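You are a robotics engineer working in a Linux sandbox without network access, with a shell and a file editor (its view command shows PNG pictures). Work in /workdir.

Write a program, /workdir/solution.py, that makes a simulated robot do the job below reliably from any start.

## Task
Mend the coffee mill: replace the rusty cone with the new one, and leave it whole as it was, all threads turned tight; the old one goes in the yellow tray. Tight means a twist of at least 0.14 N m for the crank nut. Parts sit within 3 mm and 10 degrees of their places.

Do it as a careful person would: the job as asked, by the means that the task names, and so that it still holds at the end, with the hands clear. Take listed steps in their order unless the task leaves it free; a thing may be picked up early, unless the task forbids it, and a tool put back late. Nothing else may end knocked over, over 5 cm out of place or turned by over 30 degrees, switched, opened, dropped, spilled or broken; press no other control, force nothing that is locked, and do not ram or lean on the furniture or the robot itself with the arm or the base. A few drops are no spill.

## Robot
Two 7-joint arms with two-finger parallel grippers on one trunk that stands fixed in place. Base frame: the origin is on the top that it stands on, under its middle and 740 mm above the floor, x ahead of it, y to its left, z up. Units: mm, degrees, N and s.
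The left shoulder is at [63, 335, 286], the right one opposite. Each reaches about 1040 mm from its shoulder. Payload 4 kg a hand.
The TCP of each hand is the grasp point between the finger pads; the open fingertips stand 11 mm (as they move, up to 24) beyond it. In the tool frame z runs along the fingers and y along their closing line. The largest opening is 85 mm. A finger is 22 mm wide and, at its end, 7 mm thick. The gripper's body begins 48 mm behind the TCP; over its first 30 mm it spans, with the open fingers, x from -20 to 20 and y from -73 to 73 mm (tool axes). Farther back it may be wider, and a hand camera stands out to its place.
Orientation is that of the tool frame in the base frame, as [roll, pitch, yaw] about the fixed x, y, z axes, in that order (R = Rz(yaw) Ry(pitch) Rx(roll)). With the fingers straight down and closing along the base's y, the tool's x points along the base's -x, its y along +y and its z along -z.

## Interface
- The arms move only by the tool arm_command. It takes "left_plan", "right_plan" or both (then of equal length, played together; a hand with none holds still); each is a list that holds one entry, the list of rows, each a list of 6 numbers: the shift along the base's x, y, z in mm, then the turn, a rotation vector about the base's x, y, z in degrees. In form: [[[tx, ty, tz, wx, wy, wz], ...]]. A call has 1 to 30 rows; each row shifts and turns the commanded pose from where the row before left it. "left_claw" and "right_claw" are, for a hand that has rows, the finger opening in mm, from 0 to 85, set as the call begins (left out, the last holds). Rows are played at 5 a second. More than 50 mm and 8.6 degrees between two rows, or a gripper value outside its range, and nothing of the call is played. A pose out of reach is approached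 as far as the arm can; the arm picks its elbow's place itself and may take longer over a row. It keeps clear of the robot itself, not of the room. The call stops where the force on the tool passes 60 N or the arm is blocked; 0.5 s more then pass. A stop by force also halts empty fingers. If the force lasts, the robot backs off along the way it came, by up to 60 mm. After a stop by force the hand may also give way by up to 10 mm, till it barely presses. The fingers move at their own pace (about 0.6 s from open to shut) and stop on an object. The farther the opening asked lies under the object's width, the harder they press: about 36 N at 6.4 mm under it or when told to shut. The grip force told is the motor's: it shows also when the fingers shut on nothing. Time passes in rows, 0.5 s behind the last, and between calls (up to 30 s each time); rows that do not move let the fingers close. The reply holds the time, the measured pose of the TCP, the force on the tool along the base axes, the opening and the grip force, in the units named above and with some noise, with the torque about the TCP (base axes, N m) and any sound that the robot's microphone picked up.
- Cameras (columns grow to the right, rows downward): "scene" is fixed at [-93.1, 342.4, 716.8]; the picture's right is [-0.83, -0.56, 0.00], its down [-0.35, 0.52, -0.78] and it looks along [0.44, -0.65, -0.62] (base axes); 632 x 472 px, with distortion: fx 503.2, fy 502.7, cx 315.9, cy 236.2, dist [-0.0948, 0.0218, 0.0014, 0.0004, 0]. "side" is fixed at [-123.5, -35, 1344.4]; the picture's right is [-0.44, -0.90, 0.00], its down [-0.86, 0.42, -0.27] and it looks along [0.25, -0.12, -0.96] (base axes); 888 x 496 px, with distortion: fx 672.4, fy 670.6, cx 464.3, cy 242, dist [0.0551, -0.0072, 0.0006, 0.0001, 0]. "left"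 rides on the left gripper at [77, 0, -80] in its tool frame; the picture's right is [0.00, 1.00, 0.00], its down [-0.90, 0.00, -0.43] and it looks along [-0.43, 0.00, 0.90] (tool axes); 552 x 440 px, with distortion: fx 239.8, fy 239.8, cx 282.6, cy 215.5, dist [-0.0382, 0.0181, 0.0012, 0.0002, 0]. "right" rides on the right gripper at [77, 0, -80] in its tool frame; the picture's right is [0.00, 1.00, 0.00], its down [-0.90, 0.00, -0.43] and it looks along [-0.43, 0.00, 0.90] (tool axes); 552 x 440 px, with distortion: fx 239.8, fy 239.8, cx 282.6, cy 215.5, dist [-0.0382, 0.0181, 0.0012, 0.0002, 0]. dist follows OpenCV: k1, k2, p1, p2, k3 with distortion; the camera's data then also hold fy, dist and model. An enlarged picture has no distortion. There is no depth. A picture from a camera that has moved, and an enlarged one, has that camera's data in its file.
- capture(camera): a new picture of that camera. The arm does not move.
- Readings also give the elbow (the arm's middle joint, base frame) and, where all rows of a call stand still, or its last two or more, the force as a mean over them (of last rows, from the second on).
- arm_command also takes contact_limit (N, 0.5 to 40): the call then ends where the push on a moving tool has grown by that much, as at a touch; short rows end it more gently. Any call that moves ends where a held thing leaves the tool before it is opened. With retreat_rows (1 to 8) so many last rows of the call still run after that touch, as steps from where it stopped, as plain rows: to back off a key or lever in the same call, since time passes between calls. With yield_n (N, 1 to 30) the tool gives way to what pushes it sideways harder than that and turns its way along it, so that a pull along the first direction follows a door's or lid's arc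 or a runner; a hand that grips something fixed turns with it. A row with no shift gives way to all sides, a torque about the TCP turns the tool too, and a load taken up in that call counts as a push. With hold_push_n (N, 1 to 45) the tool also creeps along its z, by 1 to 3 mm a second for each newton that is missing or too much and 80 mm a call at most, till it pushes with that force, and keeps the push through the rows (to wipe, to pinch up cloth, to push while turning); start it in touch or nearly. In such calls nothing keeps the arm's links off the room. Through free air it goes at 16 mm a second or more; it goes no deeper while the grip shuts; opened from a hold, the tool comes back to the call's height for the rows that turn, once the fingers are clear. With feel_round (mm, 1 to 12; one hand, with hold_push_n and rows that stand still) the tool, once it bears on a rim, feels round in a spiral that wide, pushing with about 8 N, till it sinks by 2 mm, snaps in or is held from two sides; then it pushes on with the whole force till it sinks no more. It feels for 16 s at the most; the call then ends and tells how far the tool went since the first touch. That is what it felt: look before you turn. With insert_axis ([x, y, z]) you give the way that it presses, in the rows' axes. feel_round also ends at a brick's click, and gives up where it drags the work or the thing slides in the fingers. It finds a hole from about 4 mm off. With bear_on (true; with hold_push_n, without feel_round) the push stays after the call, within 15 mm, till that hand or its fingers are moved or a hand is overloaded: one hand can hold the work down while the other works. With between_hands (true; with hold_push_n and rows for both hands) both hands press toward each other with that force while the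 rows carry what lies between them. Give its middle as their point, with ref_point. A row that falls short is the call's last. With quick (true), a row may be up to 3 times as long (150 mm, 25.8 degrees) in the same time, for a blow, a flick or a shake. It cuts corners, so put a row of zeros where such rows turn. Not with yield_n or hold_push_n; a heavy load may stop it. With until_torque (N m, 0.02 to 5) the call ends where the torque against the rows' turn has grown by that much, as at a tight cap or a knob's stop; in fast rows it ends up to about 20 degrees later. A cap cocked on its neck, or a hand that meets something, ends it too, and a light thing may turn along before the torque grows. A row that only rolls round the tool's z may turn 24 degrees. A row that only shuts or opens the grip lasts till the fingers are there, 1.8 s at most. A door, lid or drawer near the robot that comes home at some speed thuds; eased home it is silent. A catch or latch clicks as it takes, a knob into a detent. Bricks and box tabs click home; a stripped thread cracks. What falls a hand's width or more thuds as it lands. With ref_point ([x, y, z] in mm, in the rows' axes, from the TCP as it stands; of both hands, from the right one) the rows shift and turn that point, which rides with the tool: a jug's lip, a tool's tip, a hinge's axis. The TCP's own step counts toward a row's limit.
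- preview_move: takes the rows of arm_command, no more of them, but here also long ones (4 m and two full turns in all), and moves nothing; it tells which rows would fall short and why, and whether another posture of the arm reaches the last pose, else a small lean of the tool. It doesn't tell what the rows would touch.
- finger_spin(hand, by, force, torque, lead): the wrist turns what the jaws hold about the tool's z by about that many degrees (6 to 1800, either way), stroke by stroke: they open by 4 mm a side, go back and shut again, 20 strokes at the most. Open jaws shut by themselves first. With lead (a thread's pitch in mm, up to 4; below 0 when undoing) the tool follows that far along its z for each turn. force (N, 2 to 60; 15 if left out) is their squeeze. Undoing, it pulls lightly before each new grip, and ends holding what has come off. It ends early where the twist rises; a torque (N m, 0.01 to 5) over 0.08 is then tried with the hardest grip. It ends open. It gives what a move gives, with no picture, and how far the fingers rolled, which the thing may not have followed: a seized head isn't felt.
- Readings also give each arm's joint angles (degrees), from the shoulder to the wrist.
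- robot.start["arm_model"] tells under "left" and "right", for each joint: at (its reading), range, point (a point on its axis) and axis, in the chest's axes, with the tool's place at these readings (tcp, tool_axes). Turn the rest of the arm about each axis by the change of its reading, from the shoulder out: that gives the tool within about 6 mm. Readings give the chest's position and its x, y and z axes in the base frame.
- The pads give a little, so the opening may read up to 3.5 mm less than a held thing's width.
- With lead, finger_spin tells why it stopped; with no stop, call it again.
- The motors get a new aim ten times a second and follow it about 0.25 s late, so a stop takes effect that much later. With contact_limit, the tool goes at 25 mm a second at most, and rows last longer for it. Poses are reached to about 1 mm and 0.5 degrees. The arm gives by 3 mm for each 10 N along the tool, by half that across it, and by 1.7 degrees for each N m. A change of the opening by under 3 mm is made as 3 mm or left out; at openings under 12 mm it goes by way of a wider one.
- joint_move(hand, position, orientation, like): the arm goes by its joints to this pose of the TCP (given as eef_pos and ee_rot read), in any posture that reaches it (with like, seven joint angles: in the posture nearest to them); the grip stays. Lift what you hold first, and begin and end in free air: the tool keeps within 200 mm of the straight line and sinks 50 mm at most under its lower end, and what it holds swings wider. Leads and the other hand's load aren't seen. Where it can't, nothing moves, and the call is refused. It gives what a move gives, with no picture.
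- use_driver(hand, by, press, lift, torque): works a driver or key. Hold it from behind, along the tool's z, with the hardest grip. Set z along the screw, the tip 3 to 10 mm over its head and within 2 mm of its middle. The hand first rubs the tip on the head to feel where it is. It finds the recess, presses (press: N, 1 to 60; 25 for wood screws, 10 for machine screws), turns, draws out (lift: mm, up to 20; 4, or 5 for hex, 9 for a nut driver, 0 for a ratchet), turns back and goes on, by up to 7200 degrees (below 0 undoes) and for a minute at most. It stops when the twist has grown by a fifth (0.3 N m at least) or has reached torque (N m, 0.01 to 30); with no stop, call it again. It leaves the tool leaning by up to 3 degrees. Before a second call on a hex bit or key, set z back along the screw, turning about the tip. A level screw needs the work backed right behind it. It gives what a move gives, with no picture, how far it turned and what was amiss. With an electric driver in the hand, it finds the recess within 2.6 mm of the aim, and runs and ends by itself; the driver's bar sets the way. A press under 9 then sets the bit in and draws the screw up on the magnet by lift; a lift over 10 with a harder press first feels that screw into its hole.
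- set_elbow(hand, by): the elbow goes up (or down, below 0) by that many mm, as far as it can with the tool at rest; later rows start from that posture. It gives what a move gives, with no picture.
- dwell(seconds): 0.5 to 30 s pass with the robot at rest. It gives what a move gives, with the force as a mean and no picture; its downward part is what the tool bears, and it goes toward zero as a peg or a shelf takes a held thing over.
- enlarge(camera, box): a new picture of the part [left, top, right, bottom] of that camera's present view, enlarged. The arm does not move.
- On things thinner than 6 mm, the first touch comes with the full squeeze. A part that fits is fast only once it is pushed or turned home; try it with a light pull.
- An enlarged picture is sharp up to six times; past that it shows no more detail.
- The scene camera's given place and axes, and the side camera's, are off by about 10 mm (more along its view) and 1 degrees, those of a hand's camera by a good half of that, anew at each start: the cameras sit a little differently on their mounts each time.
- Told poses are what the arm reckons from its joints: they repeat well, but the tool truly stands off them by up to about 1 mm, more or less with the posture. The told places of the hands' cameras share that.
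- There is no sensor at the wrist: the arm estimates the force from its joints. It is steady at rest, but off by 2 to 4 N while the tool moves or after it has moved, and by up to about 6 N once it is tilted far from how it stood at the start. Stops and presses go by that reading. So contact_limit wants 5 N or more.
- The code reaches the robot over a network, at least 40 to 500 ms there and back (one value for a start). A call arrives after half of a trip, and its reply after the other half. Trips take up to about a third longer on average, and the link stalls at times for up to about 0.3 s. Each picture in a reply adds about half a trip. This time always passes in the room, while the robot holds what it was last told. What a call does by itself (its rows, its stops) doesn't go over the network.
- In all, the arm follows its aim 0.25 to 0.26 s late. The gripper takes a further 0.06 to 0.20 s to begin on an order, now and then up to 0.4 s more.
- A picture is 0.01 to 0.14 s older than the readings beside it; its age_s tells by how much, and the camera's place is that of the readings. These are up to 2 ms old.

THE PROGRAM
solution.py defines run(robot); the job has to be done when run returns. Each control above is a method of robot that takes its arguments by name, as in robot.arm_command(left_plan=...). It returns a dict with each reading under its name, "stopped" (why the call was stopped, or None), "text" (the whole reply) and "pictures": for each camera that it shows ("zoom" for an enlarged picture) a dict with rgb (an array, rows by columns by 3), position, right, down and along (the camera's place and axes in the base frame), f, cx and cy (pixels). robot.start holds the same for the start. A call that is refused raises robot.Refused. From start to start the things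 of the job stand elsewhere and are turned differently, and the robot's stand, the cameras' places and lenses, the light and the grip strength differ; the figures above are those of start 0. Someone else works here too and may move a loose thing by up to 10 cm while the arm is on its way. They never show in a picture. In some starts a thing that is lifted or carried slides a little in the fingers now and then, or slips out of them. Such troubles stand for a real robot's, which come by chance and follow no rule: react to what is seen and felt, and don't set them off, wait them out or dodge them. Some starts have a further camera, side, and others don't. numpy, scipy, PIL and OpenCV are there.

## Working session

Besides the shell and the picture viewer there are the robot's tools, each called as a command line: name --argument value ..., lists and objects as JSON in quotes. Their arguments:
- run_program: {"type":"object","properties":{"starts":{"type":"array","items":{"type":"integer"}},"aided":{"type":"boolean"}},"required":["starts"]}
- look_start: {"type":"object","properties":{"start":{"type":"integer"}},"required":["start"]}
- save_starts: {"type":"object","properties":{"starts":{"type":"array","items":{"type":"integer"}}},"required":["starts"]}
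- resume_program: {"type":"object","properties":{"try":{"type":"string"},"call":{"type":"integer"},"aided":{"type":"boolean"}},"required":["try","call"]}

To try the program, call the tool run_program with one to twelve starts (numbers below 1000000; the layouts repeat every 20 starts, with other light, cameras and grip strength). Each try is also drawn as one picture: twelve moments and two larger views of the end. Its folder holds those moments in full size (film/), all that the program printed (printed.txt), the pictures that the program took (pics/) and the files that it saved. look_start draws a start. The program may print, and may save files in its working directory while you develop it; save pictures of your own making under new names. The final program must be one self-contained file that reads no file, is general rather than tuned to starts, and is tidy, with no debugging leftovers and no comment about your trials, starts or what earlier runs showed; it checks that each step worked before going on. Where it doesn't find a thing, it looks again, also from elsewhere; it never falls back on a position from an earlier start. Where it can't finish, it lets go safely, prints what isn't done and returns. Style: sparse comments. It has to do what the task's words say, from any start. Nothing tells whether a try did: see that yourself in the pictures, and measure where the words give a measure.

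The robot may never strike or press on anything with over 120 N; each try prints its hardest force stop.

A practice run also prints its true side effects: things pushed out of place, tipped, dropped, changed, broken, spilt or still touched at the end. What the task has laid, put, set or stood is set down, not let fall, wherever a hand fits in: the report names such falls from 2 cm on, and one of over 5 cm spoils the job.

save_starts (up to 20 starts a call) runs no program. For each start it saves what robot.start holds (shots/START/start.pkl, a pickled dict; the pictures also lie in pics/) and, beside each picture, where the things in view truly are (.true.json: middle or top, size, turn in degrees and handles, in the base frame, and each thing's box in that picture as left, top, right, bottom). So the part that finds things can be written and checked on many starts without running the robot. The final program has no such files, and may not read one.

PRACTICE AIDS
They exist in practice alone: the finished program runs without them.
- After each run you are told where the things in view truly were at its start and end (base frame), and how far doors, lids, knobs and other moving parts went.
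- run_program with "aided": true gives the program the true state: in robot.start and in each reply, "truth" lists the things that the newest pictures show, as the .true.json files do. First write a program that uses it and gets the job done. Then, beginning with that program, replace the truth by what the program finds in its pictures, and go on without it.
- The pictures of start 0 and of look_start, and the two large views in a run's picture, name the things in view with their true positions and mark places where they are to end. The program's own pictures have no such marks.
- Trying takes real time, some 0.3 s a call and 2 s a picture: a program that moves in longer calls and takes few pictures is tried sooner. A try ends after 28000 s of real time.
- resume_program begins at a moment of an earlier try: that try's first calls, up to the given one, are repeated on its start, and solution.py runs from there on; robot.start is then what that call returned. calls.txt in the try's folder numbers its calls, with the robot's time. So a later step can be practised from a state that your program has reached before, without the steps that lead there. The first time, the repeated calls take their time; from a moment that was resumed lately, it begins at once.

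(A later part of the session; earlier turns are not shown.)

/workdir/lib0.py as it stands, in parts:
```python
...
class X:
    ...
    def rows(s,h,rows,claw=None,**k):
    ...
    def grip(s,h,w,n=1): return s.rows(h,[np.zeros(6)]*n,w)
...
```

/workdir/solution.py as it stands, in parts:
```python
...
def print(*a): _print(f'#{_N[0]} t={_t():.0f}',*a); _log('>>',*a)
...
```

View /workdir/runs/013_start7/film.png

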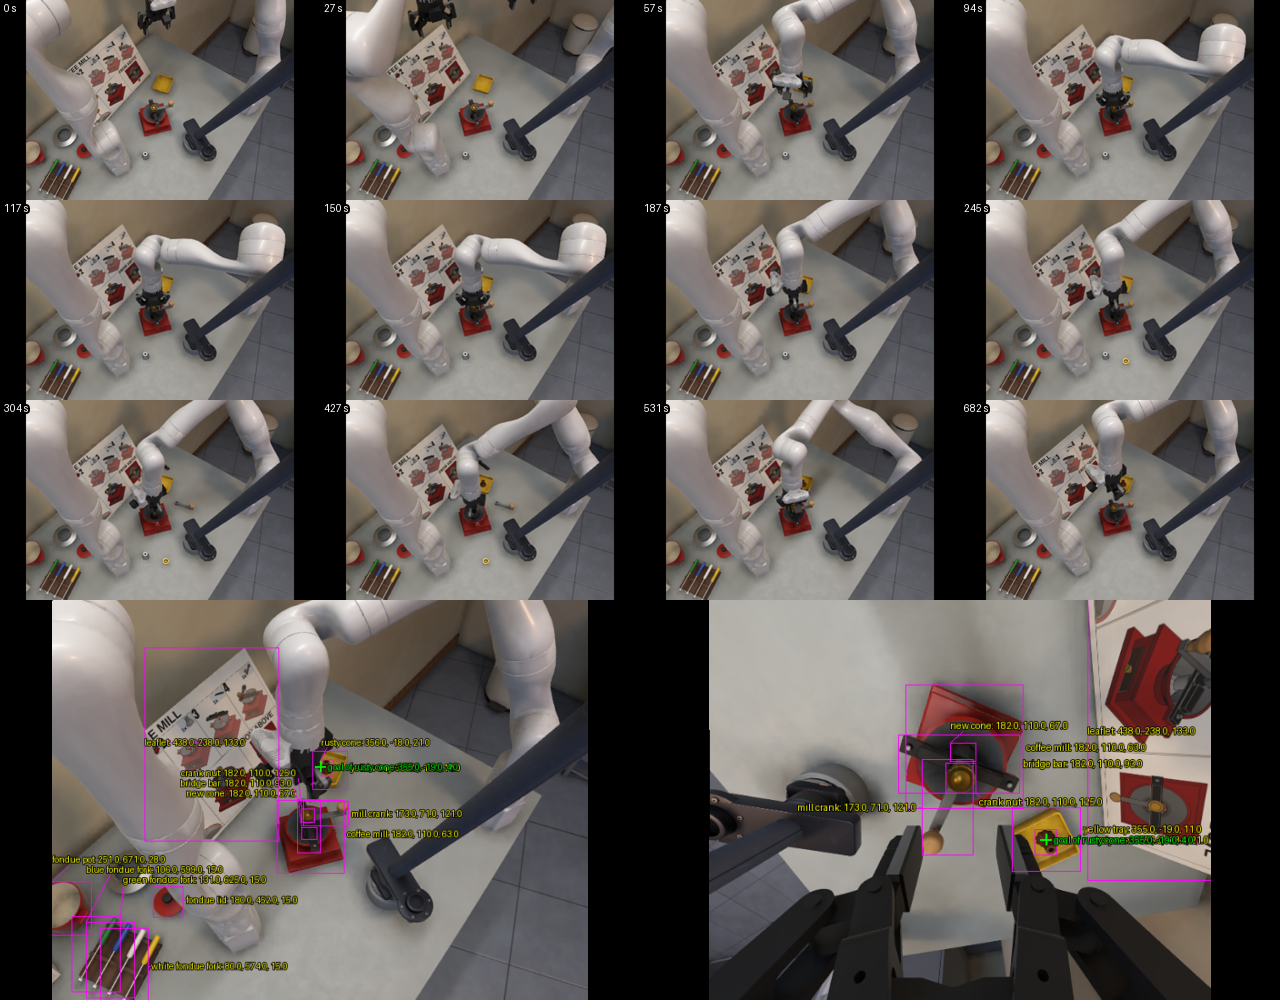

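```bash
cd /workdir; sed -n 1,60p lib0.py; grep -n "" runs/013_start7/calls.txt | sed -n '150,180p' | cut -c1-200; grep -E "^#(15[0-9]|16[0-9]|17[0-5]) " runs/013_start7/trace.txt | cut -c1-250; tail -32 runs/013_start7/trace.txt | cut -c1-330
```

```text
import numpy as np, time, os, json, pickle
from scipy.spatial.transform import Rotation as Rot
def Rof(rpy): return Rot.from_euler('xyz',rpy,degrees=True).as_matrix()
def Rz(a): return Rot.from_euler('z',a,degrees=True).as_matrix()
def wrap(a): return (a+180)%360-180
def down(yaw,tilt=0):
    return Rz(yaw)@np.diag([1.,-1,-1])@Rot.from_euler('y',tilt,degrees=True).as_matrix()
CAM=np.array([77.,0,-80]); ALONG=np.array([-0.43,0,0.903])
SH={'left':np.array([60.,330]),'right':np.array([60.,-330])}
def az(h,p): d=np.array(p[:2])-SH[h]; return np.degrees(np.arctan2(d[1],d[0]))
class X:
    def __init__(s,robot):
        s.r=robot; s.last=dict(robot.start); s.n=0; s.log=[]; s.cmd={h:s.pose(h) for h in SH}; s.pics=[]
    def call(s,name,**k):
        r=getattr(s.r,name)(**k); s.n+=1
        s.last.update({a:b for a,b in r.items() if a!='pictures'})
        s.log.append((name,k,{a:b for a,b in r.items() if a!='pictures'},{c:{a:b for a,b in p.items() if a!='rgb'} for c,p in (r.get('pictures') or {}).items()}))
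        if 'hand' in k: s.cmd[k['hand']]=s.pose(k['hand'])
        return r
    def keep(s,tag,h,r):
        for c,p in r['pictures'].items():
            s.pics.append(dict(p,tag=tag,hand=h,n=s.n,state={a:b for a,b in s.last.items() if a not in('pictures','text','arm_model')}))
    def save(s): pickle.dump(s.log,open('log.pkl','wb')); pickle.dump(s.pics,open('pics.pkl','wb'))
    def pose(s,h): return np.array(s.last[h+'_eef_pos'],float),Rof(s.last[h+'_ee_rot'])
    def st(s,h):
        L=s.last; return f"#{s.n} t={L['time']} p={L[h+'_eef_pos']} r={L[h+'_ee_rot']} F={L[h+'_wrist_force']} M={L[h+'_moment']} w={L[h+'_grip_width']} g={L[h+'_gripper_force']} {(L.get('stopped') or '')[:70]}"
    def extra(s):
        return [l for l in s.last['text'].split('\n') if not l.startswith(('left_','right_','time','chest','right joints','left joints'))]
    def rows(s,h,rows,claw=None,**k):
        while rows:
            a={h+'_plan':[[list(map(float,r)) for r in rows[:30]]]}
            if claw is not None: a[h+'_claw']=claw
            r=s.call('arm_command',**a,**k)
            p,R=s.cmd[h]
            for q in rows[:30]: p=p+q[:3]; R=Rot.from_rotvec(q[3:],degrees=True).as_matrix()@R
            s.cmd[h]=(p,R); rows=rows[30:]
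            if 'out of reach' in r['text']: print(s.extra()); raise RuntimeError('reach')
            if r['stopped'] or 'hold_push_n' in k: s.cmd[h]=s.pose(h)
            if r['stopped']: break
        return r
    def yaw(s,h):
        p,R=s.cmd[h]; y=np.degrees(np.arctan2(R[1,0],R[0,0])); a=az(h,p); rel=wrap(y-a)
        q=s.last[h+'_joint angles'][6]*(1 if h=='right' else -1)
        if abs(rel)>120 and rel*q<0: rel-=360*np.sign(rel)
        return a+rel
    def go(s,h,p=None,yaw=None,tilt=0,claw=None,step=40,still=0,**k):
        p0,R0=s.cmd[h]; p=p0 if p is None else np.array(p,float); y0=s.yaw(h)
        y1=y0 if yaw is None else az(h,p)+wrap(yaw-az(h,p))
        w=Rot.from_matrix(down(y0,tilt)@R0.T).as_rotvec(degrees=True)
        n=int(max(1,np.ceil(np.linalg.norm(p-p0)/step),np.ceil((abs(y1-y0)+np.linalg.norm(w))/8.3)))
        rows=[]; R=R0
        for i in range(1,n+1):
            Q=Rz((y1-y0)*i/n)@Rot.from_rotvec(w*i/n,degrees=True).as_matrix()@R0
            rows.append(np.r_[(p-p0)/n,Rot.from_matrix(Q@R.T).as_rotvec(degrees=True)]); R=Q
        return s.rows(h,rows+[np.zeros(6)]*still,claw,**k)
    def grip(s,h,w,n=1): return s.rows(h,[np.zeros(6)]*n,w)
    def view(s,h,P,yaw,dist,tilt=0):
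        R=down(yaw,tilt); return s.go(h,np.array(P)-R@(CAM+ALONG*dist),yaw,tilt,still=1)
    def zoom(s,h,P,half,tag=''):
        p,R=s.pose(h); q=R.T@(np.array(P)-p)-CAM
150:150 187.2 s arm_command
151:151 188.0 s arm_command
152:152 188.7 s arm_command
153:153 189.5 s arm_command
154:154 189.5 s enlarge
155:155 191.4 s arm_command
156:156 193.1 s arm_command
157:157 193.8 s arm_command
158:158 194.6 s arm_command
159:159 196.5 s arm_command
160:160 199.3 s arm_command
161:161 201.6 s arm_command
162:162 203.2 s arm_command
163:163 203.3 s preview_move
164:164 204.2 s arm_command
165:165 204.3 s enlarge
166:166 205.2 s arm_command
167:167 206.0 s arm_command
168:168 206.8 s arm_command
169:169 207.5 s arm_command
170:170 207.5 s enlarge
171:171 209.4 s arm_command
172:172 219.6 s finger_spin
173:173 220.3 s arm_command
174:174 221.3 s arm_command
175:175 222.2 s arm_command
176:176 222.3 s preview_move
177:177 228.9 s arm_command
178:178 232.8 s arm_command
179:179 232.9 s enlarge
180:180 233.9 s arm_command
#150 t=186    arm_command right {'right_plan': 1} [181.3, 109.6, 167.4] [-180.0, -0.2, 75.0] F [0.6, 1.1, 1.2] M -0.12 w 41.6 el [135.9, -145.9, 656.0] q7 -3.5  []
#151 t=187    arm_command right {'right_plan': 1} [181.7, 110.2, 169.0] [-180.0, -0.2, 74.5] F [0.7, 0.8, 0.7] M -0.11 w 41.6 el [135.9, -146.2, 657.1] q7 -3.8  []
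#152 t=188    arm_command right {'right_plan': 1} [182.6, 109.6, 167.7] [-180.0, -0.1, 74.5] F [1.0, 1.3, 1.2] M -0.07 w 41.6 el [136.2, -146.1, 656.1] q7 -3.7  []
#153 t=189    arm_command right {'right_plan': 1} [181.5, 110.4, 167.6] [-179.9, 0.3, 74.5] F [1.2, 1.0, 0.7] M -0.21 w 41.6 el [137.0, -143.0, 655.1] q7 -3.7  []
#155 t=190    arm_command right {'right_plan': 6, 'contact_limit': 10} [181.4, 109.3, 145.7] [-179.9, 0.4, 74.5] F [1.2, 0.5, -0.3] M -0.16 w 41.6 el [141.1, -133.1, 649.2] q7 -4.1  []
#155 t=191 nut 119.91 TRUE [182.0, 110.0, 130.0] y-99.0 t0
#156 t=191    arm_command right {'right_plan': 5} [180.8, 110.4, 146.0] [-179.8, 0.4, -20.7] F [0.4, -0.8, 0.3] M -0.2 w 41.6 el [-49.2, -58.0, 587.8] q7 -55.3  []
#157 t=193    arm_command right {'right_plan': 1} [181.2, 109.7, 145.9] [179.9, 0.4, -20.6] F [0.6, -0.6, 0.0] M -0.21 w 41.6 el [-47.9, -57.1, 588.0] q7 -55.3  []
#158 t=194    arm_command right {'right_plan': 1} [182.4, 109.4, 145.9] [179.9, -0.1, -20.6] F [1.3, 0.2, -0.3] M -0.14 w 41.6 el [-49.0, -57.1, 587.0] q7 -55.5  []
#159 t=195    arm_command right {'right_plan': 1, 'right_claw': 0.0} [182.6, 109.6, 145.6] [-179.9, -0.1, -20.6] F [0.6, 0.7, -0.6] M -0.28 w 26.5 el [-48.9, -58.1, 588.0] q7 -55.5  []
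#160 t=196    arm_command right {'right_plan': 10} [181.4, 109.9, 148.6] [179.8, -0.3, 169.8] F [-4.0, -0.3, 0.1] M -0.26 w 26.5 el [345.0, -149.0, 537.9] q7 48.5  []
#161 t=199    arm_command right {'right_plan': 1, 'right_claw': 38.0} [181.5, 109.9, 147.9] [179.9, 0.0, 169.8] F [1.4, 0.1, -0.4] M -0.15 w 38.0 el [343.1, -148.0, 539.0] q7 48.4  []
#162 t=202    arm_command right {'right_plan': 5} [181.9, 110.1, 147.8] [180.0, 0.0, 74.3] F [0.1, 0.0, -1.4] M -0.23 w 38.0 el [136.7, -133.9, 649.9] q7 -3.8  []
#164 t=203    arm_command right {'right_plan': 2, 'right_claw': 42.0} [182.1, 109.3, 195.6] [180.0, -0.2, 74.7] F [0.0, 1.1, -1.8] M -0.21 w 42.0 el [130.9, -158.0, 662.8] q7 -3.0  []
#165 t=204 examine mill q=0.63 col=0.94 (181.7,109.7,-0.9 y-10.1 l0.0) from (181.9,109.8,-0.5 y-10.1 l0.0) TRUE [182.0, 110.0, 63.0] y-10.0 t0
#166 t=204    arm_command right {'right_plan': 1} [182.2, 108.7, 167.0] [-180.0, 0.0, 74.7] F [-0.1, -0.1, -0.7] M -0.3 w 42.0 el [136.0, -145.0, 656.0] q7 -3.4  []
#167 t=205    arm_command right {'right_plan': 1} [181.5, 110.0, 168.4] [-180.0, -0.1, 74.7] F [0.1, 0.8, -1.0] M -0.28 w 42.0 el [135.1, -145.0, 656.1] q7 -3.5  []
#168 t=206    arm_command right {'right_plan': 1} [181.4, 110.0, 168.0] [-180.0, -0.1, 74.2] F [0.2, 0.7, -0.4] M -0.31 w 42.0 el [135.1, -145.0, 656.1] q7 -4.0  []
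#169 t=207    arm_command right {'right_plan': 1} [182.3, 109.6, 168.1] [-180.0, -0.1, 74.8] F [0.4, 0.7, -0.9] M -0.18 w 42.0 el [136.1, -145.0, 655.7] q7 -3.4  []
#171 t=208    arm_command right {'right_plan': 6, 'contact_limit': 10} [182.4, 109.7, 145.8] [-180.0, 0.0, 74.7] F [0.6, 1.3, 0.2] M -0.21 w 42.0 el [140.0, -134.0, 649.8] q7 -3.7  []
#171 t=209 nut 120.89 TRUE [182.0, 109.0, 131.0] y95.0 t0
#172 t=209    finger_spin right {'by': -540, 'lead': -1.0, 'force': 30} [182.0, 109.1, 152.0] [179.9, 0.1, -75.4] F [-0.5, -0.7, -0.9] M -0.24 w 24.8 el [314.2, -154.9, 572.0] q7 169.0 it has come off its thread and is still held ['fingers rolled: -2
#173 t=220    arm_command right {'right_plan': 1, 'right_claw': 0.0} [182.0, 109.1, 151.8] [179.9, 0.1, -75.4] F [-0.5, -0.8, -0.9] M -0.24 w 24.8 el [314.2, -154.9, 572.0] q7 169.0  []
#174 t=220    arm_command right {'right_plan': 2, 'contact_limit': 12} [182.0, 109.5, 159.6] [179.9, 0.1, -75.4] F [0.3, 0.5, -1.1] M -0.24 w 24.8 el [312.1, -157.1, 575.1] q7 169.6  []
#175 t=221    arm_command right {'right_plan': 2} [181.8, 109.2, 184.0] [179.9, 0.1, -75.4] F [-0.6, 0.6, -2.8] M -0.28 w 24.8 el [313.8, -164.1, 578.0] q7 169.9  []
#175 t=222 >> Done: undo the nut.
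#175 t=222 plan crank nut aside right tilt 0 aside (-18.3,149.7,0.0 y160.0 l0.0)
#490 t=601    arm_command right {'right_plan': 9} [180.5, 109.6, 141.7] [-179.7, 0.3, 169.5] F [0.0, 0.6, -0.4] M 0.01 w 38.0 el [363.9, -137.1, 504.0] q7 43.6  []
#491 t=605    arm_command right {'right_plan': 1} [182.0, 110.2, 141.7] [-179.7, 0.3, 169.5] F [-0.3, 0.2, -0.4] M -0.18 w 38.0 el [364.0, -137.9, 504.2] q7 43.8  []
#492 t=606    arm_command right {'right_plan': 1} [181.3, 109.3, 141.7] [-179.8, -0.3, 169.5] F [0.4, -0.2, -0.6] M -0.24 w 38.0 el [365.9, -140.1, 503.0] q7 43.9  []
#493 t=607    arm_command right {'right_plan': 1, 'right_claw': 0.0} [181.1, 109.6, 141.7] [179.8, -0.2, 169.5] F [0.5, 0.4, -0.6] M -0.23 w 26.0 el [366.1, -141.0, 504.1] q7 43.7  []
#494 t=608    arm_command right {'right_plan': 10, 'until_torque': 0.2} [182.3, 110.3, 140.8] [-179.9, -0.4, 44.4] F [0.6, 1.5, -0.5] M -0.15 w 25.2 el [103.1, -122.1, 648.9] q7 -25.4 stopped in row 7 (right hand): the torque grew by the amount asked; the commanded pose is now the measured one []
#495 t=611    arm_command right {'right_plan': 1, 'right_claw': 38.0} [182.3, 110.3, 140.8] [-179.9, -0.4, 44.4] F [-0.2, 1.1, -0.4] M -0.13 w 38.0 el [103.1, -122.1, 648.9] q7 -25.4  []
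#496 t=612    arm_command right {'right_plan': 2} [182.6, 110.4, 141.7] [-179.8, -0.4, 74.9] F [-0.3, 1.4, 0.1] M -0.17 w 37.6 el [161.0, -138.1, 646.0] q7 -8.3  []
#498 t=613    arm_command right {'right_plan': 2, 'right_claw': 42.0} [181.1, 109.9, 191.5] [-179.9, 0.0, 74.4] F [-0.3, 0.6, 1.0] M -0.3 w 42.0 el [151.0, -160.0, 659.9] q7 -7.7  []
#499 t=614 examine mill q=0.63 col=0.94 (181.5,109.8,-0.8 y-10.1 l0.0) from (181.5,109.9,-0.9 y-10.1 l0.0) TRUE [182.0, 110.0, 63.0] y-10.0 t0
#500 t=614    arm_command right {'right_plan': 1} [180.9, 109.9, 162.7] [-179.9, 0.2, 74.5] F [0.7, 0.9, 0.4] M -0.1 w 41.6 el [157.0, -145.8, 651.9] q7 -8.4  []
#501 t=615    arm_command right {'right_plan': 1} [182.0, 109.3, 164.8] [-179.9, 0.1, 74.4] F [1.0, 1.7, 0.0] M -0.2 w 42.0 el [157.0, -147.9, 653.1] q7 -8.3  []
#502 t=616    arm_command right {'right_plan': 1} [181.5, 110.7, 163.4] [179.6, -0.2, 74.5] F [0.3, 0.5, 0.5] M -0.12 w 42.0 el [155.1, -147.1, 652.8] q7 -8.9  []
#503 t=616    arm_command right {'right_plan': 1} [181.1, 109.7, 163.1] [-179.8, -0.2, 74.5] F [0.6, 0.2, 0.1] M -0.16 w 41.6 el [157.0, -147.9, 653.0] q7 -8.3  []
#505 t=617    arm_command right {'right_plan': 6, 'contact_limit': 10} [181.5, 109.5, 140.9] [-179.8, -0.1, 74.5] F [0.7, -0.2, 0.9] M -0.06 w 41.6 el [160.9, -137.2, 646.1] q7 -8.9  []
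#505 t=619 nut 115.89 TRUE [182.0, 110.0, 126.0] y-159.0 t0
#506 t=619    finger_spin right {'by': 720, 'lead': 1.0, 'force': 30, 'torque': 0.2} [182.0, 109.7, 139.6] [-180.0, 0.5, -25.0] F [0.9, 1.2, 0.6] M -0.16 w 39.7 el [106.2, -122.3, 649.1] q7 -94.4 the twist at the wrist rose to the torque asked for ['fingers rolled: 511.0', 'strokes: 5', 'stopped: the twist at the wrist rose to t
#507 t=663    arm_command right {'right_plan': 1, 'right_claw': 42.0} [182.0, 109.7, 139.5] [-180.0, 0.5, -25.0] F [0.9, 1.2, 0.6] M -0.13 w 42.8 el [106.2, -122.3, 649.1] q7 -94.4  []
#509 t=664    arm_command right {'right_plan': 22, 'right_claw': 42.0} [181.6, 109.9, 191.8] [179.8, 0.2, 74.4] F [0.4, 1.2, 1.7] M -0.04 w 42.8 el [153.0, -158.9, 658.9] q7 -8.3  []
#510 t=669 examine mill q=0.64 col=0.94 (181.8,110.0,-0.7 y-10.2 l0.0) from (181.5,109.8,-0.8 y-10.1 l0.0) TRUE [182.0, 110.0, 63.0] y-10.0 t0
#511 t=669    arm_command right {'right_plan': 1} [181.9, 109.9, 163.5] [179.8, 0.3, 74.4] F [0.6, 1.8, 0.1] M -0.1 w 42.8 el [158.0, -146.0, 651.0] q7 -9.1  []
#513 t=670    arm_command right {'right_plan': 6, 'contact_limit': 10} [182.1, 109.6, 140.6] [179.8, 0.2, 74.4] F [1.2, 0.4, 1.0] M -0.15 w 42.8 el [163.1, -135.1, 645.1] q7 -9.7  []
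#513 t=672 nut 115.05 TRUE [182.0, 110.0, 125.0] y43.0 t0
#514 t=672    arm_command right {'right_plan': 6} [182.4, 109.5, 141.4] [179.7, 0.2, 104.3] F [1.1, 0.6, -0.5] M -0.12 w 42.8 el [183.0, -139.8, 640.9] q7 14.9  []
#515 t=674    arm_command right {'right_plan': 1, 'right_claw': 0.0} [181.3, 109.5, 141.4] [179.8, 0.2, 104.8] F [-0.6, -0.1, 0.2] M -0.07 w 25.6 el [183.1, -140.9, 641.1] q7 15.4  []
#516 t=675    arm_command right {'right_plan': 3} [181.3, 109.5, 141.4] [179.7, 0.2, 104.8] F [-1.3, -0.2, 0.3] M -0.04 w 25.6 el [182.9, -139.9, 640.9] q7 15.3  []
#517 t=676    arm_command right {'right_plan': 4} [181.3, 109.5, 141.4] [179.7, 0.1, 103.8] F [0.0, 0.7, -0.7] M 0.09 w 25.6 el [182.0, -141.0, 641.1] q7 14.5  []
#518 t=678    arm_command right {'right_plan': 4} [181.3, 109.6, 141.4] [180.0, 0.2, 102.7] F [0.6, 0.7, -0.3] M 0.46 w 26.0 el [182.0, -140.0, 640.9] q7 13.9  []
#519 t=679    arm_command right {'right_plan': 1, 'right_claw': 42.0} [181.6, 109.5, 141.2] [180.0, 0.2, 101.5] F [0.3, 1.1, -0.1] M -0.05 w 41.6 el [182.0, -140.0, 640.9] q7 12.9  []
#519 t=680 >> The nut stands at 115.0 mm and bears 0.50 N m.
#519 t=680 >> Done: tighten the nut.
#520 t=680    arm_command left {'left_plan': 1} [129.9, 640.3, 449.7] [180.0, 0.2, 76.9] F [1.4, 1.1, -0.1] M 0.06 w 85.3 el [60.2, 338.9, 706.9] q7 1.5  []
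#521 t=681    arm_command right {'right_plan': 4} [182.4, 109.5, 240.4] [179.9, 0.1, 101.5] F [0.1, 0.6, 0.0] M -0.22 w 41.6 el [164.1, -182.1, 666.0] q7 16.4  []
```

```bash
cd /workdir; cat lib0.py > solution.py; cat >> solution.py <<'EOF'

def run(robot):
    x=X(robot); h='right'; f=open('out.txt','w')
    def P(*a): print(*a,file=f,flush=True)
    def tr(): return [(t['name'],t.get('centre')) for t in x.last.get('truth') or [] if t['name'] in('coffee mill','crank nut')]
    x.grip(h,0); P(x.st(h))
    for i in range(8):
        x.rows(h,[[0,0,1,0,0,0],[0]*6,[0]*6]); P('pull',x.st(h),tr())
    x.rows(h,[[0,0,-1,0,0,0]]*8); P(x.st(h),tr())
    x.rows(h,[[0,0,1,0,0,0]]*8,contact_limit=6); P('lim',x.st(h),tr())
    x.grip(h,42); P(x.st(h),tr())
    x.rows(h,[[0,0,30,0,0,0]]*2); P(x.st(h))
    for ax,st in ((0,0.25),(2,0.25),(4,0.125)):
        for i in range(24):
            r=[0]*6; r[ax]=st*(1 if i<14 else -1)
            x.rows(h,[r]); P(ax,i,x.last[h+'_eef_pos'],x.last[h+'_ee_rot'],x.last[h+'_joint angles'])
    for i in range(8):
        x.rows(h,[[0,0,8,0,0,0],[0,0,-8,0,0,0]] if i%2 else [[5,5,0,0,0,0],[-5,-5,0,0,0,0]]); P('back',x.last[h+'_eef_pos'],x.last[h+'_ee_rot'])
        x.rows(h,[[0]*6]*5); P('  wait',x.last[h+'_eef_pos'],x.last[h+'_ee_rot'])
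EOF
```

```text
(no output)
```

resume_program --try "runs/013_start7" --call 69 --aided true

```text
start 7: the program ran to its end; ended at 162 s after 101 calls; force stops 0; side effects: none; picture: runs/014_start7/film.png
truly, at the start (base frame, mm): coffee mill middle [182.0, 110.0, 63.0], turned -10.0 degrees; new cone middle [42.0, 216.0, 17.0], turned 123.0 degrees; bridge bar middle [182.0, 110.0, 93.0], turned -10.0 degrees; mill crank middle [175.0, 70.0, 121.0], turned -100.0 degrees; crank nut middle [182.0, 110.0, 125.0], turned -10.0 degrees; rusty cone middle [182.0, 110.0, 67.0], turned -10.0 degrees; scrap top [355.0, -19.0, 4.0], turned -46.0 degrees; yellow tray middle [355.0, -19.0, 11.0], turned -46.0 degrees; leaflet middle [438.0, 238.0, 133.0], turned -60.0 degrees; splash guard middle [290.0, 519.0, 12.0], turned -45.0 degrees; fondue pot middle [251.0, 671.0, 28.0], turned -45.0 degrees; fondue lid middle [180.0, 452.0, 15.0], turned -45.0 degrees; green fondue fork middle [131.0, 625.0, 15.0], turned 45.0 degrees; blue fondue fork middle [106.0, 599.0, 15.0], turned 45.0 degrees; white fondue fork middle [80.0, 574.0, 15.0], turned 45.0 degrees
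truly, at the end (base frame, mm): coffee mill middle [182.0, 110.0, 63.0], turned -10.0 degrees; new cone middle [42.0, 216.0, 17.0], turned 123.0 degrees; bridge bar middle [182.0, 110.0, 93.0], turned -10.0 degrees; mill crank middle [175.0, 70.0, 121.0], turned -100.0 degrees; crank nut middle [182.0, 110.0, 125.0], turned -10.0 degrees; rusty cone middle [182.0, 110.0, 67.0], turned -10.0 degrees; scrap top [355.0, -19.0, 4.0], turned -46.0 degrees; yellow tray middle [355.0, -19.0, 11.0], turned -46.0 degrees; leaflet middle [438.0, 238.0, 133.0], turned -60.0 degrees; fondue lid middle [180.0, 452.0, 15.0], turned -45.0 degrees; green fondue fork middle [131.0, 625.0, 15.0], turned 45.0 degrees; blue fondue fork middle [106.0, 599.0, 15.0], turned 45.0 degrees; white fondue fork middle [80.0, 574.0, 15.0], turned 45.0 degrees; fondue pot middle [251.0, 671.0, 28.0], turned -45.0 degrees
```

```bash
cd /workdir; cat runs/014*/out.txt
```

```text
#1 t=71.7 p=[181.6, 110.1, 140.1] r=[180.0, 0.1, 74.2] F=[0.5, 1.3, 0.0] M=[-0.4, -0.13, -0.17] w=26.9 g=41.6 
pull #2 t=73.5 p=[181.6, 110.1, 140.1] r=[180.0, 0.1, 74.3] F=[0.1, 2.9, -3.2] M=[-0.37, -0.14, -0.16] w=26.9 g=41.9  [('coffee mill', [182.0, 110.0, 63.0]), ('crank nut', [182.0, 110.0, 125.0])]
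pull #3 t=74.7 p=[181.6, 110.1, 140.1] r=[180.0, 0.1, 74.3] F=[0.0, 3.1, -6.7] M=[-0.39, -0.12, -0.15] w=26.9 g=41.7  [('coffee mill', [182.0, 110.0, 63.0]), ('crank nut', [182.0, 110.0, 125.0])]
pull #4 t=75.8 p=[181.6, 110.1, 140.1] r=[180.0, 0.1, 74.3] F=[-0.1, 3.4, -9.9] M=[-0.38, -0.13, -0.15] w=26.9 g=42.3  [('coffee mill', [182.0, 110.0, 63.0]), ('crank nut', [182.0, 110.0, 125.0])]
pull #5 t=77.0 p=[181.6, 110.1, 140.1] r=[180.0, 0.1, 74.2] F=[0.0, 3.5, -12.9] M=[-0.38, -0.12, -0.16] w=26.9 g=41.8  [('coffee mill', [182.0, 110.0, 63.0]), ('crank nut', [182.0, 110.0, 125.0])]
pull #6 t=78.1 p=[181.6, 110.1, 140.1] r=[180.0, 0.1, 74.2] F=[0.2, 3.9, -15.1] M=[-0.36, -0.14, -0.17] w=26.9 g=42.3  [('coffee mill', [182.0, 110.0, 63.0]), ('crank nut', [182.0, 110.0, 125.0])]
pull #7 t=79.3 p=[181.6, 110.1, 140.1] r=[180.0, 0.1, 74.3] F=[0.4, 4.5, -17.1] M=[-0.35, -0.13, -0.16] w=26.9 g=42.2  [('coffee mill', [182.0, 110.0, 63.0]), ('crank nut', [182.0, 110.0, 125.0])]
pull #8 t=80.4 p=[181.6, 110.1, 140.1] r=[180.0, 0.2, 74.3] F=[0.5, 5.1, -19.0] M=[-0.35, -0.15, -0.13] w=26.9 g=42.0  [('coffee mill', [182.0, 110.0, 63.0]), ('crank nut', [182.0, 110.0, 125.0])]
pull #9 t=81.6 p=[181.6, 110.0, 140.1] r=[180.0, 0.2, 74.3] F=[0.7, 5.7, -21.0] M=[-0.34, -0.15, -0.16] w=26.9 g=42.0  [('coffee mill', [182.0, 110.0, 63.0]), ('crank nut', [182.0, 110.0, 125.0])]
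#10 t=83.7 p=[181.6, 110.0, 140.1] r=[180.0, 0.2, 74.3] F=[-0.6, 0.7, -0.4] M=[-0.47, -0.11, -0.15] w=26.9 g=41.7  [('coffee mill', [182.0, 110.0, 63.0]), ('crank nut', [182.0, 110.0, 125.0])]
lim #11 t=85.2 p=[181.6, 110.0, 140.1] r=[180.0, 0.1, 74.2] F=[-0.6, 0.8, -0.5] M=[-0.47, -0.1, -0.17] w=26.9 g=41.6 stopped in row 4 (right hand): the force on the tool changed by as muc [('coffee mill', [182.0, 110.0, 63.0]), ('crank nut', [182.0, 110.0, 125.0])]
#12 t=87.1 p=[181.5, 110.0, 138.7] r=[180.0, 0.2, 74.2] F=[0.0, 1.5, -1.8] M=[-0.24, 0.0, -0.16] w=42.4 g=0.0  [('coffee mill', [182.0, 110.0, 63.0]), ('crank nut', [182.0, 110.0, 125.0])]
#13 t=88.0 p=[181.5, 110.4, 199.3] r=[180.0, 0.0, 74.2] F=[1.2, 1.1, -2.0] M=[-0.17, 0.29, -0.24] w=42.4 g=0.0 
0 0 [181.6, 110.5, 198.9] [180.0, 0.1, 74.2] [64.1, 27.1, -15.2, 93.2, 7.9, 60.9, -7.4]
0 1 [181.6, 110.5, 198.9] [180.0, 0.1, 74.2] [64.1, 27.1, -15.2, 93.2, 7.9, 60.9, -7.4]
0 2 [182.2, 110.3, 198.8] [180.0, 0.1, 74.2] [64.0, 27.1, -15.2, 93.3, 7.9, 60.9, -7.2]
0 3 [182.2, 110.4, 198.9] [180.0, 0.1, 74.2] [64.0, 27.1, -15.2, 93.3, 7.9, 60.9, -7.3]
0 4 [182.2, 110.4, 198.9] [180.0, 0.1, 74.2] [64.0, 27.1, -15.2, 93.3, 7.9, 60.9, -7.3]
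0 5 [182.9, 110.9, 198.7] [180.0, 0.2, 74.2] [64.0, 27.2, -15.2, 93.1, 7.9, 60.9, -7.2]
0 6 [182.7, 110.7, 198.9] [180.0, 0.1, 74.2] [64.0, 27.1, -15.2, 93.1, 7.9, 60.9, -7.2]
0 7 [182.7, 110.7, 198.8] [180.0, 0.1, 74.2] [64.0, 27.1, -15.2, 93.1, 7.9, 60.9, -7.2]
0 8 [183.6, 110.2, 198.8] [180.0, 0.1, 74.2] [63.9, 27.1, -15.2, 93.2, 7.9, 60.9, -7.1]
0 9 [183.5, 110.3, 198.9] [180.0, 0.1, 74.2] [63.9, 27.1, -15.2, 93.2, 7.9, 60.9, -7.1]
0 10 [183.5, 110.3, 198.9] [180.0, 0.1, 74.2] [63.9, 27.1, -15.2, 93.2, 7.9, 60.9, -7.1]
0 11 [183.5, 110.3, 198.9] [180.0, 0.1, 74.2] [63.9, 27.1, -15.2, 93.2, 7.9, 60.9, -7.1]
0 12 [183.5, 110.3, 198.9] [180.0, 0.1, 74.2] [63.9, 27.1, -15.2, 93.2, 7.9, 60.9, -7.1]
0 13 [184.6, 110.7, 198.8] [180.0, 0.1, 74.2] [63.8, 27.2, -15.2, 93.0, 7.9, 61.0, -7.0]
0 14 [184.5, 110.7, 198.8] [180.0, 0.1, 74.2] [63.8, 27.2, -15.2, 93.0, 7.9, 61.0, -7.0]
0 15 [183.8, 111.2, 198.8] [180.0, 0.1, 74.2] [63.9, 27.2, -15.2, 93.0, 7.9, 61.0, -7.1]
0 16 [183.9, 111.2, 198.6] [180.0, 0.1, 74.2] [63.9, 27.2, -15.2, 93.0, 7.9, 61.0, -7.1]
0 17 [183.4, 110.3, 198.6] [180.0, 0.1, 74.2] [63.9, 27.1, -15.2, 93.2, 7.9, 60.9, -7.1]
0 18 [183.4, 110.3, 198.8] [180.0, 0.1, 74.2] [63.9, 27.1, -15.2, 93.2, 7.9, 60.9, -7.1]
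0 19 [183.4, 110.3, 198.7] [180.0, 0.1, 74.2] [63.9, 27.1, -15.2, 93.2, 7.9, 60.9, -7.1]
0 20 [182.5, 110.4, 198.7] [180.0, 0.1, 74.2] [64.0, 27.1, -15.2, 93.2, 7.9, 60.9, -7.3]
0 21 [182.5, 110.4, 198.5] [180.0, 0.1, 74.2] [64.0, 27.1, -15.2, 93.2, 7.9, 60.9, -7.2]
0 22 [182.5, 110.4, 198.6] [180.0, 0.1, 74.2] [64.0, 27.1, -15.2, 93.2, 7.9, 60.9, -7.2]
0 23 [182.5, 110.4, 198.6] [180.0, 0.1, 74.2] [64.0, 27.1, -15.2, 93.2, 7.9, 60.9, -7.2]
2 0 [182.5, 110.4, 198.6] [180.0, 0.1, 74.2] [64.0, 27.1, -15.2, 93.2, 7.9, 60.9, -7.2]
2 1 [182.5, 110.6, 199.9] [180.0, 0.1, 74.2] [64.0, 27.1, -15.3, 93.1, 7.9, 61.0, -7.2]
2 2 [182.6, 110.6, 200.0] [180.0, 0.1, 74.2] [64.0, 27.1, -15.2, 93.1, 7.9, 61.0, -7.2]
2 3 [182.6, 110.6, 199.9] [180.0, 0.1, 74.2] [64.0, 27.1, -15.2, 93.1, 7.9, 61.0, -7.2]
2 4 [182.5, 110.6, 199.9] [180.0, 0.1, 74.2] [64.0, 27.1, -15.2, 93.1, 7.9, 61.0, -7.2]
2 5 [182.5, 110.6, 199.9] [180.0, 0.1, 74.2] [64.0, 27.1, -15.2, 93.1, 7.9, 61.0, -7.2]
2 6 [182.5, 110.6, 200.7] [180.0, 0.1, 74.2] [64.0, 27.0, -15.3, 93.0, 7.9, 61.2, -7.2]
2 7 [182.6, 110.6, 200.6] [180.0, 0.1, 74.2] [64.0, 27.0, -15.3, 93.0, 7.9, 61.2, -7.2]
2 8 [182.5, 110.6, 200.6] [180.0, 0.1, 74.2] [64.0, 27.0, -15.3, 93.0, 7.9, 61.2, -7.2]
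2 9 [182.6, 110.6, 200.6] [180.0, 0.1, 74.2] [64.0, 27.0, -15.3, 93.0, 7.9, 61.2, -7.2]
2 10 [182.5, 110.6, 200.6] [180.0, 0.1, 74.2] [64.0, 27.0, -15.3, 93.0, 7.9, 61.2, -7.2]
2 11 [182.6, 110.6, 201.6] [180.0, 0.1, 74.2] [63.9, 26.9, -15.3, 92.9, 7.8, 61.4, -7.2]
2 12 [182.6, 110.6, 201.6] [180.0, 0.1, 74.2] [63.9, 26.9, -15.3, 92.9, 7.8, 61.4, -7.2]
2 13 [182.6, 110.6, 201.5] [180.0, 0.1, 74.2] [63.9, 26.9, -15.3, 92.9, 7.8, 61.4, -7.2]
2 14 [182.6, 110.6, 201.6] [180.0, 0.1, 74.2] [63.9, 26.9, -15.3, 92.9, 7.8, 61.4, -7.2]
2 15 [182.6, 110.6, 201.6] [180.0, 0.1, 74.2] [63.9, 26.9, -15.3, 92.9, 7.8, 61.4, -7.2]
2 16 [182.6, 110.6, 201.6] [180.0, 0.1, 74.2] [63.9, 26.9, -15.3, 92.9, 7.8, 61.4, -7.2]
2 17 [182.6, 110.5, 200.3] [180.0, 0.1, 74.2] [64.0, 27.0, -15.3, 93.0, 7.9, 61.2, -7.2]
2 18 [182.6, 110.4, 200.3] [180.0, 0.1, 74.2] [64.0, 27.0, -15.3, 93.0, 7.9, 61.2, -7.2]
2 19 [182.6, 110.5, 200.3] [180.0, 0.1, 74.2] [64.0, 27.0, -15.3, 93.0, 7.9, 61.2, -7.2]
2 20 [182.6, 110.5, 200.3] [180.0, 0.1, 74.2] [64.0, 27.0, -15.3, 93.0, 7.9, 61.2, -7.2]
2 21 [182.6, 110.5, 200.3] [180.0, 0.1, 74.2] [64.0, 27.0, -15.3, 93.0, 7.9, 61.2, -7.2]
2 22 [182.6, 110.5, 200.3] [180.0, 0.1, 74.2] [64.0, 27.0, -15.3, 93.0, 7.9, 61.2, -7.2]
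2 23 [182.5, 110.4, 199.3] [180.0, 0.1, 74.2] [64.0, 27.1, -15.3, 93.1, 7.9, 61.0, -7.2]
4 0 [182.5, 110.4, 199.4] [180.0, 0.1, 74.2] [64.0, 27.1, -15.3, 93.1, 7.9, 61.0, -7.2]
4 1 [182.5, 110.4, 199.4] [180.0, 0.1, 74.2] [64.0, 27.1, -15.3, 93.1, 7.9, 61.0, -7.2]
4 2 [182.3, 110.4, 199.3] [-179.5, 0.1, 74.3] [63.5, 27.1, -15.5, 93.2, 7.4, 60.8, -6.7]
4 3 [182.5, 110.4, 199.4] [-179.5, 0.0, 74.2] [63.5, 27.0, -15.5, 93.2, 7.4, 60.8, -6.7]
4 4 [182.5, 110.4, 199.3] [-179.5, 0.0, 74.2] [63.5, 27.0, -15.5, 93.2, 7.4, 60.8, -6.7]
4 5 [182.5, 110.4, 199.3] [-179.5, 0.0, 74.2] [63.5, 27.0, -15.5, 93.2, 7.4, 60.8, -6.7]
4 6 [182.6, 110.4, 199.3] [-179.5, 0.0, 74.2] [63.5, 27.0, -15.5, 93.2, 7.4, 60.8, -6.7]
4 7 [182.6, 110.3, 199.3] [-179.0, 0.0, 74.2] [63.0, 27.0, -15.7, 93.3, 7.0, 60.6, -6.2]
4 8 [182.6, 110.4, 199.4] [-179.0, -0.1, 74.2] [63.0, 27.0, -15.6, 93.3, 7.0, 60.6, -6.2]
4 9 [182.6, 110.5, 199.4] [-178.9, 0.4, 74.2] [63.0, 27.3, -15.7, 92.8, 6.9, 61.4, -6.1]
4 10 [182.6, 110.5, 199.2] [-178.9, 0.5, 74.2] [63.0, 27.3, -15.7, 92.8, 6.9, 61.3, -6.1]
4 11 [182.9, 110.4, 199.2] [-178.5, 0.4, 74.3] [62.5, 27.3, -15.9, 92.9, 6.5, 61.2, -5.6]
4 12 [182.7, 110.4, 199.3] [-178.5, 0.3, 74.2] [62.5, 27.3, -15.9, 92.9, 6.4, 61.2, -5.6]
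4 13 [182.7, 110.4, 199.3] [-178.5, 0.4, 74.2] [62.5, 27.3, -15.9, 92.9, 6.4, 61.2, -5.6]
4 14 [182.7, 110.4, 199.2] [-178.5, 0.4, 74.3] [62.5, 27.3, -15.9, 92.9, 6.4, 61.2, -5.6]
4 15 [182.7, 110.4, 199.3] [-178.5, 0.4, 74.2] [62.5, 27.3, -15.9, 92.9, 6.4, 61.2, -5.6]
4 16 [182.7, 110.4, 199.3] [-178.5, 0.4, 74.3] [62.5, 27.3, -15.9, 92.9, 6.4, 61.2, -5.6]
4 17 [182.2, 110.6, 199.3] [-178.9, 0.4, 74.2] [63.0, 27.3, -15.7, 92.8, 6.9, 61.3, -6.2]
4 18 [182.0, 110.7, 199.5] [-178.9, 0.4, 74.2] [63.1, 27.3, -15.7, 92.8, 6.9, 61.4, -6.2]
4 19 [182.1, 110.7, 199.6] [-178.9, 0.4, 74.2] [63.1, 27.3, -15.7, 92.8, 6.9, 61.3, -6.2]
4 20 [182.1, 110.7, 199.6] [-178.9, 0.4, 74.2] [63.1, 27.3, -15.7, 92.8, 6.9, 61.4, -6.2]
4 21 [182.3, 110.5, 200.5] [-179.3, 0.2, 74.2] [63.3, 27.1, -15.5, 93.0, 7.2, 61.1, -6.5]
4 22 [182.3, 110.6, 200.1] [-179.3, 0.2, 74.2] [63.3, 27.1, -15.6, 93.0, 7.2, 61.1, -6.5]
4 23 [182.3, 110.6, 200.2] [-179.3, 0.2, 74.2] [63.3, 27.1, -15.6, 93.0, 7.2, 61.1, -6.5]
back [182.4, 110.9, 199.6] [-179.3, 0.2, 74.2]
  wait [182.5, 110.9, 199.7] [-179.3, 0.2, 74.2]
back [182.4, 110.7, 199.5] [-179.3, 0.2, 74.2]
  wait [182.4, 110.6, 199.8] [-179.3, 0.2, 74.2]
back [182.8, 110.5, 199.6] [-179.3, 0.2, 74.2]
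  wait [182.8, 110.5, 199.7] [-179.3, 0.2, 74.2]
back [182.8, 111.0, 199.4] [-179.3, 0.2, 74.2]
  wait [182.8, 110.9, 199.6] [-179.3, 0.2, 74.2]
back [182.6, 110.7, 199.7] [-179.3, 0.2, 74.2]
  wait [182.6, 110.7, 199.6] [-179.3, 0.2, 74.2]
back [182.5, 110.8, 199.7] [-179.3, 0.2, 74.2]
  wait [182.5, 110.7, 199.9] [-179.3, 0.2, 74.2]
back [182.3, 110.2, 199.3] [-179.3, 0.2, 74.2]
  wait [182.4, 110.2, 199.3] [-179.3, 0.2, 74.2]
back [182.4, 110.8, 199.3] [-179.3, 0.2, 74.2]
  wait [182.4, 110.7, 199.6] [-179.3, 0.2, 74.2]
```

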